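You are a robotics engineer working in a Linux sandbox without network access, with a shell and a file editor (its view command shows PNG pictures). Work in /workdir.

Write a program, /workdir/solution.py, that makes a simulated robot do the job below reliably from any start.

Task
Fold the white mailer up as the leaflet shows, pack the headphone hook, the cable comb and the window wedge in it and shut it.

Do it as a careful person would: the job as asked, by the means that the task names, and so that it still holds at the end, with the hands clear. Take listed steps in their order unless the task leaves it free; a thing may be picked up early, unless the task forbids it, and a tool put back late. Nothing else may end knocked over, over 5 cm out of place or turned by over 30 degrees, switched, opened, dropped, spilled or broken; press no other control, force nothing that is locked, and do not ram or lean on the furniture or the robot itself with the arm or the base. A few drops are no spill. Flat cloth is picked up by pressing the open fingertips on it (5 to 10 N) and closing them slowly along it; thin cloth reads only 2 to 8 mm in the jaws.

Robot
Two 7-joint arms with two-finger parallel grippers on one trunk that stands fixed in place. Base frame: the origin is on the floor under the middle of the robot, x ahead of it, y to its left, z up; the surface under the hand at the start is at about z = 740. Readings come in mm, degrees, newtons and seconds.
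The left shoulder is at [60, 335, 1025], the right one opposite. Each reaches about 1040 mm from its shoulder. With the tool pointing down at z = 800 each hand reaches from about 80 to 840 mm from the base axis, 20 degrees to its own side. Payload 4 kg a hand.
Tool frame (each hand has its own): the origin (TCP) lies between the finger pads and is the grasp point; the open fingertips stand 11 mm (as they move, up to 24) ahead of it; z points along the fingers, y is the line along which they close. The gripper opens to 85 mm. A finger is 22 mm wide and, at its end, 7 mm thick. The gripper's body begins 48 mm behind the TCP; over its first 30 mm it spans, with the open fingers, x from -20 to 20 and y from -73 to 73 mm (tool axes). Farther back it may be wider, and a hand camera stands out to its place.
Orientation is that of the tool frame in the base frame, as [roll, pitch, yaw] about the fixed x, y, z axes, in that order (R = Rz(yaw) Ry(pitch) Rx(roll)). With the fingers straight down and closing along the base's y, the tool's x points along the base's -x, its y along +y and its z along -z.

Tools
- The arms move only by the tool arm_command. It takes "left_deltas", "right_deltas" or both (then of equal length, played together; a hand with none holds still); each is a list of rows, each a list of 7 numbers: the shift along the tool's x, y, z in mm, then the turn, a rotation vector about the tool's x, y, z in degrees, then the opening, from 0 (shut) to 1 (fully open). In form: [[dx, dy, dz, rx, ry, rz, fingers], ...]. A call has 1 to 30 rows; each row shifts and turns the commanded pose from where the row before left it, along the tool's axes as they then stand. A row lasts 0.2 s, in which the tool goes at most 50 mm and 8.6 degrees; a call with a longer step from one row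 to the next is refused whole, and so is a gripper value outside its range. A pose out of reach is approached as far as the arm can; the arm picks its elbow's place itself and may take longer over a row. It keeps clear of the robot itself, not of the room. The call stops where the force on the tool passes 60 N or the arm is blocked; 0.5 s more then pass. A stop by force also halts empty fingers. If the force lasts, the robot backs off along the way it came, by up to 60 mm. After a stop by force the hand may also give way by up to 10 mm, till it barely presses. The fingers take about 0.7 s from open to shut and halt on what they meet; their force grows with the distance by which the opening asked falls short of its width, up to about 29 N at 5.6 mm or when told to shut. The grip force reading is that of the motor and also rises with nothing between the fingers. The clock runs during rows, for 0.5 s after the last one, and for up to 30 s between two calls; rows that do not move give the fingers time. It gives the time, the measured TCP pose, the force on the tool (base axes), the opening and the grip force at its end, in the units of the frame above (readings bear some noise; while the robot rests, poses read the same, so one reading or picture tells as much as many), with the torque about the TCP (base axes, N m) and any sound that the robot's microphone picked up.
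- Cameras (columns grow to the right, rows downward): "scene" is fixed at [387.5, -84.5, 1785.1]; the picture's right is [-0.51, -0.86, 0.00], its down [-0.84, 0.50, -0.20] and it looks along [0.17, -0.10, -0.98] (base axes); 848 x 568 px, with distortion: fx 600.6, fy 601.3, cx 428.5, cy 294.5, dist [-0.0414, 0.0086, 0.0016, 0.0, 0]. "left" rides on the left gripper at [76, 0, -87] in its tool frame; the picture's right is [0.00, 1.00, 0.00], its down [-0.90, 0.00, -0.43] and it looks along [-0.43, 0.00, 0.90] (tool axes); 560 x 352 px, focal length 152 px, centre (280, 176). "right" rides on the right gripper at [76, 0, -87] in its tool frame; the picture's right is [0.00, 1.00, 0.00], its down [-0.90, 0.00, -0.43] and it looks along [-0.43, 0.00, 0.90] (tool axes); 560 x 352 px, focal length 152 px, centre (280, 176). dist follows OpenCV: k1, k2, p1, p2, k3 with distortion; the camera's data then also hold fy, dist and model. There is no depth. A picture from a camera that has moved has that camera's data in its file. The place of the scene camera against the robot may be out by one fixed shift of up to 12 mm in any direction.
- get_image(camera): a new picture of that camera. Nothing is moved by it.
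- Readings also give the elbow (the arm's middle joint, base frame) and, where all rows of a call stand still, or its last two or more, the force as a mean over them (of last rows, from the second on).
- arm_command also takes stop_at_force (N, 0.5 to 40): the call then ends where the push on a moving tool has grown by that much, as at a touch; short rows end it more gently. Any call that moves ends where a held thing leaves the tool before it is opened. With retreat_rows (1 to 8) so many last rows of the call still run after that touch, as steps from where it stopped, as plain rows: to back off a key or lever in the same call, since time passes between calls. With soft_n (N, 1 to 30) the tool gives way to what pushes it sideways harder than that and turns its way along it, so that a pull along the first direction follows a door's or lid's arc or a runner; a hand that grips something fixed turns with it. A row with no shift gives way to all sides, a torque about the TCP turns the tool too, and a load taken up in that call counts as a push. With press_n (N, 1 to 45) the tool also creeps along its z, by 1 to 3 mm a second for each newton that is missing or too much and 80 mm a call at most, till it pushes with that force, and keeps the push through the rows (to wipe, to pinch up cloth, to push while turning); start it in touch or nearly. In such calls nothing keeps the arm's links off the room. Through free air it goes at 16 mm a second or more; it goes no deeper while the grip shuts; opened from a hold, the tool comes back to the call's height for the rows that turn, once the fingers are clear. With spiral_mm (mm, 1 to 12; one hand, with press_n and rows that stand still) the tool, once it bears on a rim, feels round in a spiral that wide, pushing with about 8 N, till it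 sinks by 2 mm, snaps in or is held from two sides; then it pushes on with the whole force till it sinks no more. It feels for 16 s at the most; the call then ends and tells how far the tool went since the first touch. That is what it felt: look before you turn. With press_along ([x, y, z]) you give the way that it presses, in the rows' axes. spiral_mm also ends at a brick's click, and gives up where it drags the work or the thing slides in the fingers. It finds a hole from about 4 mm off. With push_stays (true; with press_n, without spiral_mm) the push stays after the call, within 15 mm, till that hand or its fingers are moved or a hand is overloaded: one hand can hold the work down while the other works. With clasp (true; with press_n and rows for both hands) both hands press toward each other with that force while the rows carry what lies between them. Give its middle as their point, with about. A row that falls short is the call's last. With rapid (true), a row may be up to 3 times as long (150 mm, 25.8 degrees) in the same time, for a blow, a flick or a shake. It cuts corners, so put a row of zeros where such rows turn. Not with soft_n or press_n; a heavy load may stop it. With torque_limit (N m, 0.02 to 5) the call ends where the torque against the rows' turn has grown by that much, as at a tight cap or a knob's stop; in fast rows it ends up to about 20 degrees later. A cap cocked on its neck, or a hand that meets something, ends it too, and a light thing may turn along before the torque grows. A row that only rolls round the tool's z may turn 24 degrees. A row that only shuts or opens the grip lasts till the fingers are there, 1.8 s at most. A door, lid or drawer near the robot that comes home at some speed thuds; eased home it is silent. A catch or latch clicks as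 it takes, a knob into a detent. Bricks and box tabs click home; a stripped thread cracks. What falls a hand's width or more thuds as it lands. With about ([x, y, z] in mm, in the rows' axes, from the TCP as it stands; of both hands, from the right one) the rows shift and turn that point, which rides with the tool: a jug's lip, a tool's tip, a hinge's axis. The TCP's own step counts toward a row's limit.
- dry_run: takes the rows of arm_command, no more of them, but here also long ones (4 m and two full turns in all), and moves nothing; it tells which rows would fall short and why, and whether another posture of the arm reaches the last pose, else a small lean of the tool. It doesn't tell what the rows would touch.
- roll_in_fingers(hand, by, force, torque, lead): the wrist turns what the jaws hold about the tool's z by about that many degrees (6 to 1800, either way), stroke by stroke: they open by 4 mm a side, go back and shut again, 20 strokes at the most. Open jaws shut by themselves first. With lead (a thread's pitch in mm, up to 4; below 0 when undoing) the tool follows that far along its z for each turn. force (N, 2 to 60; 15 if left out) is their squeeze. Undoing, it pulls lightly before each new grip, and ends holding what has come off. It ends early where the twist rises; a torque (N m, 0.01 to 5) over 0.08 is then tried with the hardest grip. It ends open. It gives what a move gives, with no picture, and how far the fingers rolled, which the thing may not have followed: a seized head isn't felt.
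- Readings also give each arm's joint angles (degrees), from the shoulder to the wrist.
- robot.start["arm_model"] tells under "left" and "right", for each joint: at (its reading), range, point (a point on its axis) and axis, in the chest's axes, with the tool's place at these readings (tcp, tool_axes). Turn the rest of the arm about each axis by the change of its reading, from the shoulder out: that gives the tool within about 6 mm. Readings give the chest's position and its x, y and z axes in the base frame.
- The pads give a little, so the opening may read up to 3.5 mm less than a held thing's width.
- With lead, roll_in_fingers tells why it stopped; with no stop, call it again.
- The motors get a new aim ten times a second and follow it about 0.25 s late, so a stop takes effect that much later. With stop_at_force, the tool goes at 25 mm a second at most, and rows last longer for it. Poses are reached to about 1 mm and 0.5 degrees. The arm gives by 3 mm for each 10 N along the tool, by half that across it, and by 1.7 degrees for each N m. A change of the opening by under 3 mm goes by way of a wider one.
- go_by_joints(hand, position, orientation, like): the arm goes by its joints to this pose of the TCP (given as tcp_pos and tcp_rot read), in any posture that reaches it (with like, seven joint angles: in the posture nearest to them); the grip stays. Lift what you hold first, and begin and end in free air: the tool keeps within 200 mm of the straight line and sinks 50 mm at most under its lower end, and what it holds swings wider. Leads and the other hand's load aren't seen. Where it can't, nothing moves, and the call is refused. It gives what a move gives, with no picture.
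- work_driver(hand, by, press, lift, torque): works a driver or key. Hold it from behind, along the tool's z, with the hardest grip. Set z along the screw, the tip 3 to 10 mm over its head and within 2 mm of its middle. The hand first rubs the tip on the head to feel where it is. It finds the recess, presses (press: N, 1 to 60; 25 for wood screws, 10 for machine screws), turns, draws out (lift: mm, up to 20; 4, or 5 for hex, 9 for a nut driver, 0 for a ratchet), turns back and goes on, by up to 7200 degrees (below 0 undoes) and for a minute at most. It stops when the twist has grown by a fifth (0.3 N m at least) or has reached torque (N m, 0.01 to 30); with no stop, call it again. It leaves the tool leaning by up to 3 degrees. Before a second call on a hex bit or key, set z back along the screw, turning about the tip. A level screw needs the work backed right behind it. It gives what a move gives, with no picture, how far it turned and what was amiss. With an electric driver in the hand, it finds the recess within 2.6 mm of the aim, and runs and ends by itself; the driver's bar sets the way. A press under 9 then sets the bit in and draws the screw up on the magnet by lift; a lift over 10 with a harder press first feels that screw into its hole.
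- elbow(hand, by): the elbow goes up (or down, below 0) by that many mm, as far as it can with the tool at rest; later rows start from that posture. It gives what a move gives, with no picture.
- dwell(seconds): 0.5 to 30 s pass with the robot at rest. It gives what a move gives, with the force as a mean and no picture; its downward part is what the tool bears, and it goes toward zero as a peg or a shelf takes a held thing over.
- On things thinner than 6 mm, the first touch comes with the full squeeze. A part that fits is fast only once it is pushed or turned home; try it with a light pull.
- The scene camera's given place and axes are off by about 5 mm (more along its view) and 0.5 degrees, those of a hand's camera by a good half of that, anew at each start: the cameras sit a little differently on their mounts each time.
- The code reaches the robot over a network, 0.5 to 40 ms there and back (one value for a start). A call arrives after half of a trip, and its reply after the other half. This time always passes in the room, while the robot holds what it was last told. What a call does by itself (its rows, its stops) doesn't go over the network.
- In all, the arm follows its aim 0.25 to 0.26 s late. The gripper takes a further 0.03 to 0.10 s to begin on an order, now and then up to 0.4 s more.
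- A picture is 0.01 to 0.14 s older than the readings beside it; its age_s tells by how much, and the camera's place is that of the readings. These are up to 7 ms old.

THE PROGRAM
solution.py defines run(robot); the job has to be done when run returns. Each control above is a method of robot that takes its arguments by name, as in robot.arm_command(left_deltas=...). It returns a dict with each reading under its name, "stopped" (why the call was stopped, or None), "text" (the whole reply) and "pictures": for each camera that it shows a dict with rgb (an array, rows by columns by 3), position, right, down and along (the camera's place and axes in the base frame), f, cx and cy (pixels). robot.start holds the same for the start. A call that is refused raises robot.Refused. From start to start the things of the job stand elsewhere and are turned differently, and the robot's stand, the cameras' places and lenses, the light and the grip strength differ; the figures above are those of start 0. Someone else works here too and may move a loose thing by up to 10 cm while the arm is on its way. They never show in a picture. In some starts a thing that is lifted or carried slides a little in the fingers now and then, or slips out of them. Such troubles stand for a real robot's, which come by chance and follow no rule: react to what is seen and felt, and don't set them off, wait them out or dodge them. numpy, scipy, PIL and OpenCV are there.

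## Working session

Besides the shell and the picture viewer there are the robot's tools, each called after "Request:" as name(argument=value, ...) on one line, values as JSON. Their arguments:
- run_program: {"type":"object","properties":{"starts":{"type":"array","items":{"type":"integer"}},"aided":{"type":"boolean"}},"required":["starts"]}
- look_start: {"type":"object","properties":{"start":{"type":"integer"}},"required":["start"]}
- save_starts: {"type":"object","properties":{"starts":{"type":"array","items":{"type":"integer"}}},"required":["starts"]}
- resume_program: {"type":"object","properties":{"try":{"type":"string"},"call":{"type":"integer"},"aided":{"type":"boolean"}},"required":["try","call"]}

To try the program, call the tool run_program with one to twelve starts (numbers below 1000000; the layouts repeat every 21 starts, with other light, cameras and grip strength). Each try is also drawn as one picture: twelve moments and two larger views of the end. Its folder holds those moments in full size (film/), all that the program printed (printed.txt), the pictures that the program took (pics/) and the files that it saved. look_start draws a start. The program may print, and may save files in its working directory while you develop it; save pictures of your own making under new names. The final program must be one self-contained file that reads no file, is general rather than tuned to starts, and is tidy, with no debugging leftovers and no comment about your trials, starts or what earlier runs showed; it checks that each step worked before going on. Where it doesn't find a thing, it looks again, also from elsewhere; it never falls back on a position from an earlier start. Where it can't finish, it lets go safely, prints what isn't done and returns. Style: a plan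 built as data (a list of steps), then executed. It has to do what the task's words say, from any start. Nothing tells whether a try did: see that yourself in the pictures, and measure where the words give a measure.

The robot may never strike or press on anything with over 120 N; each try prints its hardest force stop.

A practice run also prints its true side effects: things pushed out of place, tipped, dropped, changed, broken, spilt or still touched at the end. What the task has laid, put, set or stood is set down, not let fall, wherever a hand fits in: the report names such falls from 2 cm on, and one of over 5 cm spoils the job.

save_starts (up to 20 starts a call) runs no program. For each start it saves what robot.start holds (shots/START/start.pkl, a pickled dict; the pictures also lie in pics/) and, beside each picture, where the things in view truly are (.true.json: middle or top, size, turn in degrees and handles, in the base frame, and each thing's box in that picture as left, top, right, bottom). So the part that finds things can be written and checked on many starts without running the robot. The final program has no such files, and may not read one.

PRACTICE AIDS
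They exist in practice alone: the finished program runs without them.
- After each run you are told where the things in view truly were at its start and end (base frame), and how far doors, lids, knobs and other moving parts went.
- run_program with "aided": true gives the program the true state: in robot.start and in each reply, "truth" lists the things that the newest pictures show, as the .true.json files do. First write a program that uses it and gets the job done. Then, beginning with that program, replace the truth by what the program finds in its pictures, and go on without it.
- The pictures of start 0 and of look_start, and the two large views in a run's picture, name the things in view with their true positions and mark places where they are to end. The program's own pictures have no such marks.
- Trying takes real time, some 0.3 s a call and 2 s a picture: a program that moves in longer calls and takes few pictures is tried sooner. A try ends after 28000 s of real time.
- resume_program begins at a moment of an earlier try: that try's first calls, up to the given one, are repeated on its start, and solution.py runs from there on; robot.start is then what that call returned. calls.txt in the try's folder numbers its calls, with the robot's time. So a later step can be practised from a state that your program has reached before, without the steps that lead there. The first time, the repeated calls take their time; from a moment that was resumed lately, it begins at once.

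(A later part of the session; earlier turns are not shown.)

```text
truly, at the start (base frame, mm): white mailer middle [428.0, -5.0, 741.0], turned -81.0 degrees; headphone hook middle [621.0, -182.0, 748.0], turned 178.0 degrees; white mailer inside top [432.0, -4.0, 743.0], turned -81.0 degrees; cable comb middle [664.0, 193.0, 748.0], turned -92.0 degrees; window wedge middle [427.0, -323.0, 748.0], turned 177.0 degrees; white mailer right inner wall middle [457.0, -197.0, 741.0], turned to 0.0 degrees (shut 90.0, open 0.0); white mailer right wall top middle [452.0, -163.0, 741.0], turned to 0.0 degrees (shut 90.0, open 0.0); white mailer left outer wall middle [409.0, 118.0, 741.0], turned to -0.0 degrees (shut 90.0, open 0.0); white mailer left back ear middle [496.0, 122.0, 741.0], turned to 0.0 degrees (shut 90.0, open 0.0); white mailer right outer wall middle [447.0, -129.0, 741.0], turned to -0.0 degrees (shut 90.0, open 0.0); white mailer left wall top middle [404.0, 153.0, 741.0], turned to 0.0 degrees (shut 90.0, open 0.0); white mailer right back ear middle [531.0, -106.0, 741.0], turned to 0.0 degrees (shut 90.0, open 0.0); white mailer left inner wall middle [399.0, 187.0, 741.0], turned to 0.0 degrees (shut 90.0, open 0.0); white mailer back wall middle [515.0, 8.0, 741.0], turned to -0.0 degrees (shut 90.0, open 0.0); white mailer left front ear middle [325.0, 96.0, 741.0], turned to -0.0 degrees (shut 90.0, open 0.0); white mailer left lid wing middle [585.0, 125.0, 741.0], turned to 0.0 degrees (shut 90.0, open 0.0)
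truly, at the end (base frame, mm): white mailer middle [576.0, 14.0, 741.0], turned -88.0 degrees; white mailer left wall top middle [574.0, 104.0, 804.0], turned to 92.6 degrees (shut 90.0, open 0.0); white mailer right wall top middle [579.0, -76.0, 804.0], turned to 90.8 degrees (shut 90.0, open 0.0); white mailer left outer wall middle [574.0, 108.0, 773.0], turned to 89.6 degrees (shut 90.0, open 0.0); white mailer right outer wall middle [579.0, -79.0, 773.0], turned to 89.6 degrees (shut 90.0, open 0.0); white mailer left inner wall middle [574.0, 101.0, 773.0], turned to 86.7 degrees (shut 90.0, open 0.0); white mailer right inner wall middle [579.0, -72.0, 773.0], turned to 88.5 degrees (shut 90.0, open 0.0); white mailer right lid wing middle [581.0, -65.0, 780.0], turned to 97.3 degrees (shut 90.0, open 0.0); white mailer lid middle [578.0, 14.0, 803.0], turned to 92.2 degrees (shut 90.0, open 0.0); white mailer front wall middle [519.0, 13.0, 773.0], turned to 89.0 degrees (shut 90.0, open 0.0); white mailer tuck flap middle [523.0, 13.0, 773.0], turned to 87.2 degrees (shut 90.0, open 0.0); white mailer back wall middle [633.0, 16.0, 773.0], turned to 89.6 degrees (shut 90.0, open 0.0); leaflet middle [865.0, -2.0, 873.0], turned -88.0 degrees
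truly, parts that move: white mailer right inner wall turns from 90 (shut) to 0 (open) degrees: 0 at the start, 0 to 121.6 on the way, 88.5 at the end; white mailer right wall top turns from 90 (shut) to 0 (open) degrees: 0 at the start, 0 to 93.5 on the way, 90.8 at the end; white mailer left outer wall turns from 90 (shut) to 0 (open) degrees: -0 at the start, -0 to 90.4 on the way, 89.6 at the end; white mailer left back ear turns from 90 (shut) to 0 (open) degrees: 0 at the start, -38.6 to 157 on the way, 89.5 at the end; white mailer right outer wall turns from 90 (shut) to 0 (open) degrees: -0 at the start, -0.1 to 90.4 on the way, 89.6 at the end; white mailer left wall top turns from 90 (shut) to 0 (open) degrees: 0 at the start, -1.1 to 98.7 on the way, 92.6 at the end; white mailer right back ear turns from 90 (shut) to 0 (open) degrees: 0 at the start, -38.6 to 157.7 on the way, 90 at the end; white mailer left inner wall turns from 90 (shut) to 0 (open) degrees: 0 at the start, 0 to 109.2 on the way, 86.7 at the end
fold the right ears in: the front ear R panel stands at only 0 degrees
The mailer is folded, packed and shut.

start 224: the program ran to its end; ended at 686 s after 502 calls; force stops 0; side effects: none; picture: runs/056_start224/film.png
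truly, at the start (base frame, mm): white mailer middle [574.0, -22.0, 741.0], turned -93.0 degrees; headphone hook middle [887.0, -226.0, 748.0], turned 110.0 degrees; white mailer inside top [578.0, -23.0, 743.0], turned -93.0 degrees; cable comb middle [852.0, 176.0, 748.0], turned -141.0 degrees; window wedge middle [709.0, -256.0, 748.0], turned -105.0 degrees; white mailer left front ear middle [494.0, 97.0, 741.0], turned to -0.0 degrees (shut 90.0, open 0.0); white mailer front wall middle [487.0, -18.0, 741.0], turned to -0.0 degrees (shut 90.0, open 0.0); white mailer left outer wall middle [581.0, 102.0, 741.0], turned to -0.0 degrees (shut 90.0, open 0.0); white mailer left wall top middle [583.0, 137.0, 741.0], turned to 0.0 degrees (shut 90.0, open 0.0); white mailer left inner wall middle [585.0, 171.0, 741.0], turned to 0.0 degrees (shut 90.0, open 0.0); white mailer right inner wall middle [564.0, -216.0, 741.0], turned to 0.0 degrees (shut 90.0, open 0.0); white mailer right wall top middle [566.0, -182.0, 741.0], turned to 0.0 degrees (shut 90.0, open 0.0); white mailer right front ear middle [481.0, -132.0, 741.0], turned to -0.0 degrees (shut 90.0, open 0.0); white mailer right outer wall middle [567.0, -147.0, 741.0], turned to -0.0 degrees (shut 90.0, open 0.0); white mailer left back ear middle [667.0, 88.0, 741.0], turned to 0.0 degrees (shut 90.0, open 0.0); white mailer back wall middle [662.0, -27.0, 741.0], turned to -0.0 degrees (shut 90.0, open 0.0)
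truly, at the end (base frame, mm): white mailer middle [571.0, 0.0, 741.0], turned -88.0 degrees; white mailer left wall top middle [569.0, 90.0, 804.0], turned to 92.7 degrees (shut 90.0, open 0.0); white mailer right wall top middle [574.0, -91.0, 804.0], turned to 91.5 degrees (shut 90.0, open 0.0); white mailer left outer wall middle [569.0, 93.0, 773.0], turned to 89.6 degrees (shut 90.0, open 0.0); white mailer right outer wall middle [574.0, -94.0, 773.0], turned to 89.6 degrees (shut 90.0, open 0.0); white mailer left lid wing middle [570.0, 80.0, 781.0], turned to 94.4 degrees (shut 90.0, open 0.0); white mailer right lid wing middle [575.0, -79.0, 781.0], turned to 97.7 degrees (shut 90.0, open 0.0); white mailer left inner wall middle [569.0, 86.0, 773.0], turned to 86.7 degrees (shut 90.0, open 0.0); white mailer lid middle [572.0, 0.0, 804.0], turned to 90.3 degrees (shut 90.0, open 0.0); white mailer tuck flap middle [518.0, -2.0, 775.0], turned to 89.1 degrees (shut 90.0, open 0.0); white mailer front wall middle [513.0, -2.0, 773.0], turned to 86.5 degrees (shut 90.0, open 0.0); white mailer back wall middle [628.0, 1.0, 773.0], turned to 90.6 degrees (shut 90.0, open 0.0)
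truly, parts that move: white mailer left front ear turns from 90 (shut) to 0 (open) degrees: -0 at the start, -5.6 to 162.5 on the way, 89.5 at the end; white mailer front wall turns from 90 (shut) to 0 (open) degrees: -0 at the start, -0 to 137.6 on the way, 86.5 at the end; white mailer left outer wall turns from 90 (shut) to 0 (open) degrees: -0 at the start, -0.1 to 90.4 on the way, 89.6 at the end; white mailer left wall top turns from 90 (shut) to 0 (open) degrees: 0 at the start, -1.2 to 98 on the way, 92.7 at the end; white mailer left inner wall turns from 90 (shut) to 0 (open) degrees: 0 at the start, 0 to 109.5 on the way, 86.7 at the end; white mailer right inner wall turns from 90 (shut) to 0 (open) degrees: 0 at the start, 0 to 121.7 on the way, 87.8 at the end; white mailer right wall top turns from 90 (shut) to 0 (open) degrees: 0 at the start, 0 to 93.4 on the way, 91.5 at the end; white mailer right front ear turns from 90 (shut) to 0 (open) degrees: -0 at the start, -5.6 to 156.9 on the way, 89.5 at the end
pack the headphone hook: the headphone hook has moved
The mailer is folded, packed and shut.

start 225: the program ran to its end; ended at 710 s after 532 calls; force stops 0; side effects: none; picture: runs/056_start225/film.png
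truly, at the start (base frame, mm): white mailer middle [564.0, -50.0, 741.0], turned -69.0 degrees; headphone hook middle [837.0, -325.0, 748.0], turned -39.0 degrees; white mailer inside top [568.0, -48.0, 743.0], turned -69.0 degrees; cable comb middle [806.0, 175.0, 748.0], turned 60.0 degrees; window wedge middle [775.0, -232.0, 748.0], turned 33.0 degrees; white mailer left inner wall middle [493.0, 131.0, 741.0], turned to 0.0 degrees (shut 90.0, open 0.0); white mailer left wall top middle [506.0, 99.0, 741.0], turned to 0.0 degrees (shut 90.0, open 0.0); white mailer left outer wall middle [518.0, 67.0, 741.0], turned to -0.0 degrees (shut 90.0, open 0.0); white mailer left back ear middle [603.0, 89.0, 741.0], turned to 0.0 degrees (shut 90.0, open 0.0); white mailer left front ear middle [441.0, 26.0, 741.0], turned to -0.0 degrees (shut 90.0, open 0.0); white mailer left lid wing middle [688.0, 112.0, 741.0], turned to 0.0 degrees (shut 90.0, open 0.0); white mailer back wall middle [646.0, -17.0, 741.0], turned to -0.0 degrees (shut 90.0, open 0.0); white mailer right front ear middle [525.0, -188.0, 741.0], turned to -0.0 degrees (shut 90.0, open 0.0); white mailer front wall middle [482.0, -82.0, 741.0], turned to 0.0 degrees (shut 90.0, open 0.0); white mailer lid middle [726.0, 14.0, 741.0], turned to -0.0 degrees (shut 90.0, open 0.0); white mailer right inner wall middle [635.0, -230.0, 741.0], turned to 0.0 degrees (shut 90.0, open 0.0)
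truly, at the end (base frame, mm): white mailer middle [562.0, 0.0, 741.0], turned -85.0 degrees; white mailer right wall top middle [569.0, -90.0, 805.0], turned to 88.5 degrees (shut 90.0, open 0.0); white mailer left wall top middle [554.0, 90.0, 804.0], turned to 91.9 degrees (shut 90.0, open 0.0); white mailer right outer wall middle [570.0, -93.0, 773.0], turned to 89.6 degrees (shut 90.0, open 0.0); white mailer right lid wing middle [569.0, -80.0, 780.0], turned to 94.0 degrees (shut 90.0, open 0.0); white mailer left outer wall middle [554.0, 93.0, 773.0], turned to 89.6 degrees (shut 90.0, open 0.0); white mailer right inner wall middle [569.0, -86.0, 774.0], turned to 90.8 degrees (shut 90.0, open 0.0); white mailer left inner wall middle [554.0, 86.0, 773.0], turned to 87.5 degrees (shut 90.0, open 0.0); white mailer lid middle [562.0, 0.0, 803.0], turned to 90.0 degrees (shut 90.0, open 0.0); white mailer tuck flap middle [508.0, -5.0, 774.0], turned to 89.7 degrees (shut 90.0, open 0.0); white mailer front wall middle [505.0, -5.0, 773.0], turned to 89.1 degrees (shut 90.0, open 0.0); white mailer back wall middle [617.0, 5.0, 773.0], turned to 91.2 degrees (shut 90.0, open 0.0)
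truly, parts that move: white mailer left inner wall turns from 90 (shut) to 0 (open) degrees: 0 at the start, 0 to 109.4 on the way, 87.5 at the end; white mailer left wall top turns from 90 (shut) to 0 (open) degrees: 0 at the start, -1.2 to 93.1 on the way, 91.9 at the end; white mailer left outer wall turns from 90 (shut) to 0 (open) degrees: -0 at the start, -0.1 to 90.4 on the way, 89.6 at the end; white mailer left back ear turns from 90 (shut) to 0 (open) degrees: 0 at the start, -32.2 to 156.2 on the way, 89.5 at the end; white mailer left front ear turns from 90 (shut) to 0 (open) degrees: -0 at the start, -2.4 to 162.3 on the way, 89.5 at the end; white mailer left lid wing turns from 90 (shut) to 0 (open) degrees: 0 at the start, 0 to 166.1 on the way, 95.7 at the end; white mailer back wall turns from 90 (shut) to 0 (open) degrees: -0 at the start, -0.1 to 149.3 on the way, 91.2 at the end; white mailer right front ear turns from 90 (shut) to 0 (open) degrees: -0 at the start, -2.4 to 157.5 on the way, 89.5 at the end
get the cable comb out of the way: the cable comb has moved
get the window wedge out of the way: the window wedge has moved
get the window wedge out of the way: the window wedge has moved
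The mailer is folded, packed and shut.

start 226: the program ran to its end; ended at 653 s after 477 calls; force stops 0; side effects: none; picture: runs/056_start226/film.png
truly, at the start (base frame, mm): white mailer middle [553.0, 5.0, 741.0], turned -92.0 degrees; headphone hook middle [752.0, -206.0, 748.0], turned -44.0 degrees; white mailer inside top [557.0, 5.0, 743.0], turned -92.0 degrees; cable comb middle [785.0, 262.0, 748.0], turned -1.0 degrees; window wedge middle [653.0, -333.0, 748.0], turned 82.0 degrees; white mailer left front ear middle [471.0, 123.0, 741.0], turned to -0.0 degrees (shut 90.0, open 0.0); white mailer front wall middle [466.0, 8.0, 741.0], turned to 0.0 degrees (shut 90.0, open 0.0); white mailer left outer wall middle [558.0, 130.0, 741.0], turned to -0.0 degrees (shut 90.0, open 0.0); white mailer right inner wall middle [546.0, -189.0, 741.0], turned to 0.0 degrees (shut 90.0, open 0.0); white mailer left wall top middle [559.0, 165.0, 741.0], turned to 0.0 degrees (shut 90.0, open 0.0); white mailer left inner wall middle [560.0, 199.0, 741.0], turned to 0.0 degrees (shut 90.0, open 0.0); white mailer right wall top middle [548.0, -155.0, 741.0], turned to 0.0 degrees (shut 90.0, open 0.0); white mailer right front ear middle [463.0, -107.0, 741.0], turned to -0.0 degrees (shut 90.0, open 0.0); white mailer right outer wall middle [549.0, -120.0, 741.0], turned to -0.0 degrees (shut 90.0, open 0.0); white mailer left back ear middle [644.0, 117.0, 741.0], turned to 0.0 degrees (shut 90.0, open 0.0); white mailer back wall middle [641.0, 2.0, 741.0], turned to -0.0 degrees (shut 90.0, open 0.0)
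truly, at the end (base frame, mm): white mailer middle [567.0, 15.0, 741.0], turned -88.0 degrees; white mailer right wall top middle [571.0, -75.0, 804.0], turned to 91.2 degrees (shut 90.0, open 0.0); white mailer left wall top middle [563.0, 106.0, 804.0], turned to 92.8 degrees (shut 90.0, open 0.0); white mailer right outer wall middle [571.0, -78.0, 773.0], turned to 89.6 degrees (shut 90.0, open 0.0); white mailer right inner wall middle [570.0, -71.0, 773.0], turned to 88.1 degrees (shut 90.0, open 0.0); white mailer left outer wall middle [563.0, 109.0, 773.0], turned to 89.6 degrees (shut 90.0, open 0.0); white mailer right lid wing middle [573.0, -63.0, 780.0], turned to 98.1 degrees (shut 90.0, open 0.0); white mailer left inner wall middle [564.0, 102.0, 773.0], turned to 86.5 degrees (shut 90.0, open 0.0); white mailer lid middle [570.0, 16.0, 804.0], turned to 91.9 degrees (shut 90.0, open 0.0); white mailer tuck flap middle [514.0, 13.0, 775.0], turned to 87.5 degrees (shut 90.0, open 0.0); white mailer front wall middle [510.0, 13.0, 773.0], turned to 89.2 degrees (shut 90.0, open 0.0); white mailer back wall middle [624.0, 18.0, 773.0], turned to 89.1 degrees (shut 90.0, open 0.0)
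truly, parts that move: white mailer left front ear turns from 90 (shut) to 0 (open) degrees: -0 at the start, -4.9 to 162.7 on the way, 89.5 at the end; white mailer front wall turns from 90 (shut) to 0 (open) degrees: 0 at the start, 0 to 137.3 on the way, 89.2 at the end; white mailer left outer wall turns from 90 (shut) to 0 (open) degrees: -0 at the start, -0 to 90.4 on the way, 89.6 at the end; white mailer right inner wall turns from 90 (shut) to 0 (open) degrees: 0 at the start, 0 to 122.3 on the way, 88.1 at the end; white mailer left wall top turns from 90 (shut) to 0 (open) degrees: 0 at the start, -1.2 to 98.8 on the way, 92.8 at the end; white mailer left inner wall turns from 90 (shut) to 0 (open) degrees: 0 at the start, 0 to 109.4 on the way, 86.5 at the end; white mailer right wall top turns from 90 (shut) to 0 (open) degrees: 0 at the start, 0 to 92.8 on the way, 91.2 at the end; white mailer right front ear turns from 90 (shut) to 0 (open) degrees: -0 at the start, -4.9 to 158.5 on the way, 89.6 at the end
The mailer is folded, packed and shut.
```

```bash
cd /workdir
ls runs/056_start211 runs/056_start211/film; ls runs/056_start211/pics | wc -l; ls runs/056_start211/pics | sed -n '1,3p'; awk '$4!="get_image" && $4!="dry_run"' runs/056_start211/calls.txt | sed -n '1,3p' | cut -c1-200; grep -n get_image runs/056_start211/calls.txt | awk '{print $1,$2}' | cut -d: -f2 | sed -n '55,130p' | tr '\n' ';'
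```

```text
runs/056_start211:
calls.txt
film
film.png
pics
printed.txt
solution.py

runs/056_start211/film:
00_0s.png
01_33s.png
02_62s.png
03_125s.png
04_205s.png
05_256s.png
06_318s.png
07_366s.png
08_418s.png
09_506s.png
10_520s.png
11_562s.png
294
000_left.json
000_left.png
000_right.json
4 2.2 s arm_command
8 5.1 s arm_command
12 8.0 s arm_command
123 130.0;124 130.0;125 130.1;134 147.6;135 147.7;136 147.7;141 159.4;142 159.4;143 159.5;154 194.4;155 194.5;156 194.5;161 205.0;162 205.1;163 205.1;166 208.8;167 208.8;168 208.9;172 214.5;173 214.6;174 214.6;189 246.0;190 246.1;191 246.1;196 256.2;197 256.2;198 256.3;213 288.9;214 289.0;215 289.0;220 306.1;221 306.2;222 306.2;230 318.4;231 318.4;232 318.5;237 327.6;238 327.6;239 327.7;243 335.9;244 336.0;245 336.0;253 347.4;254 347.4;255 347.5;262 366.0;263 366.0;264 366.1;270 382.9;271 382.9;272 383.0;284 403.1;285 403.2;286 403.2;291 409.5;292 409.5;293 409.5;297 417.6;298 417.6;299 417.7;306 433.3;307 433.3;308 433.4;320 453.8;321 453.9;322 453.9;327 460.8;328 460.9;329 460.9;333 469.0;334 469.1;335 469.1;342 484.8;343 484.8;344 484.9;356 505.6;
```

View /workdir/runs/056_start211/film.png

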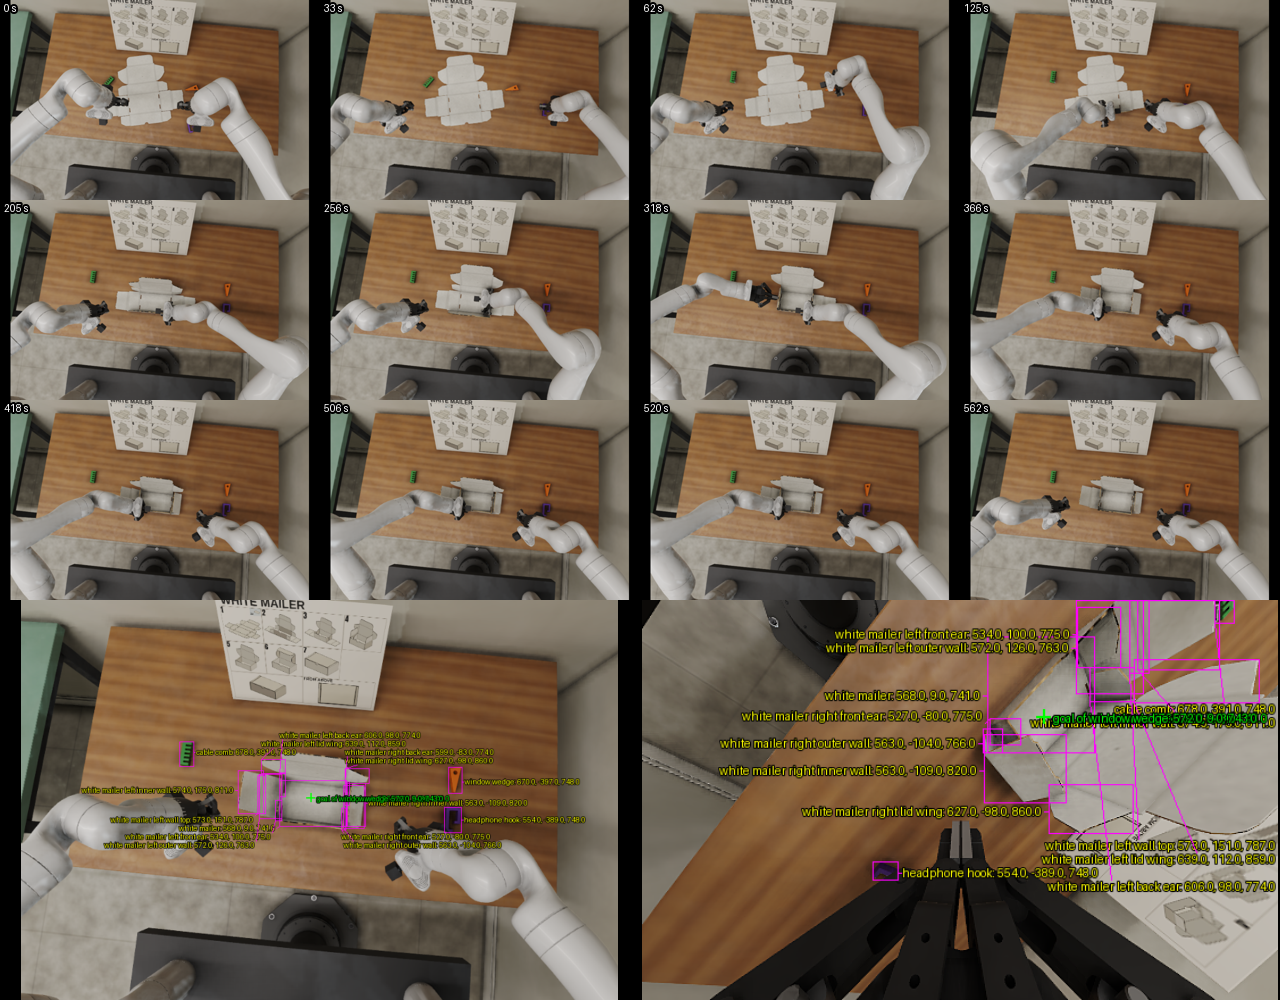

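```bash
cd /workdir; ls; wc -l src/*.py solution.py; cmp solution.py tmp/solution_056.py && echo same
```

```text
__pycache__
geo0.py
last.sh
lg.sh
lib1.py
main.py
mk.sh
old
pics
res.py
runs
shots
solution.py
src
st.sh
start0
steps1.py
tmp
   150 src/arms.py
    94 src/bench.py
    50 src/coll.py
    87 src/dev.py
   108 src/fake.py
    31 src/fake2.py
   500 src/fold.py
   113 src/geo.py
    33 src/kin.py
    70 src/main.py
   219 src/pack.py
   275 src/see.py
   104 src/shut.py
    25 src/t1.py
    21 src/t2.py
    36 src/t3.py
    25 src/t4.py
    13 src/t5.py
     9 src/t6.py
    13 src/t7.py
    11 src/t8.py
    89 src/things.py
    16 src/ts.py
  1600 solution.py
  3692 total
same
```

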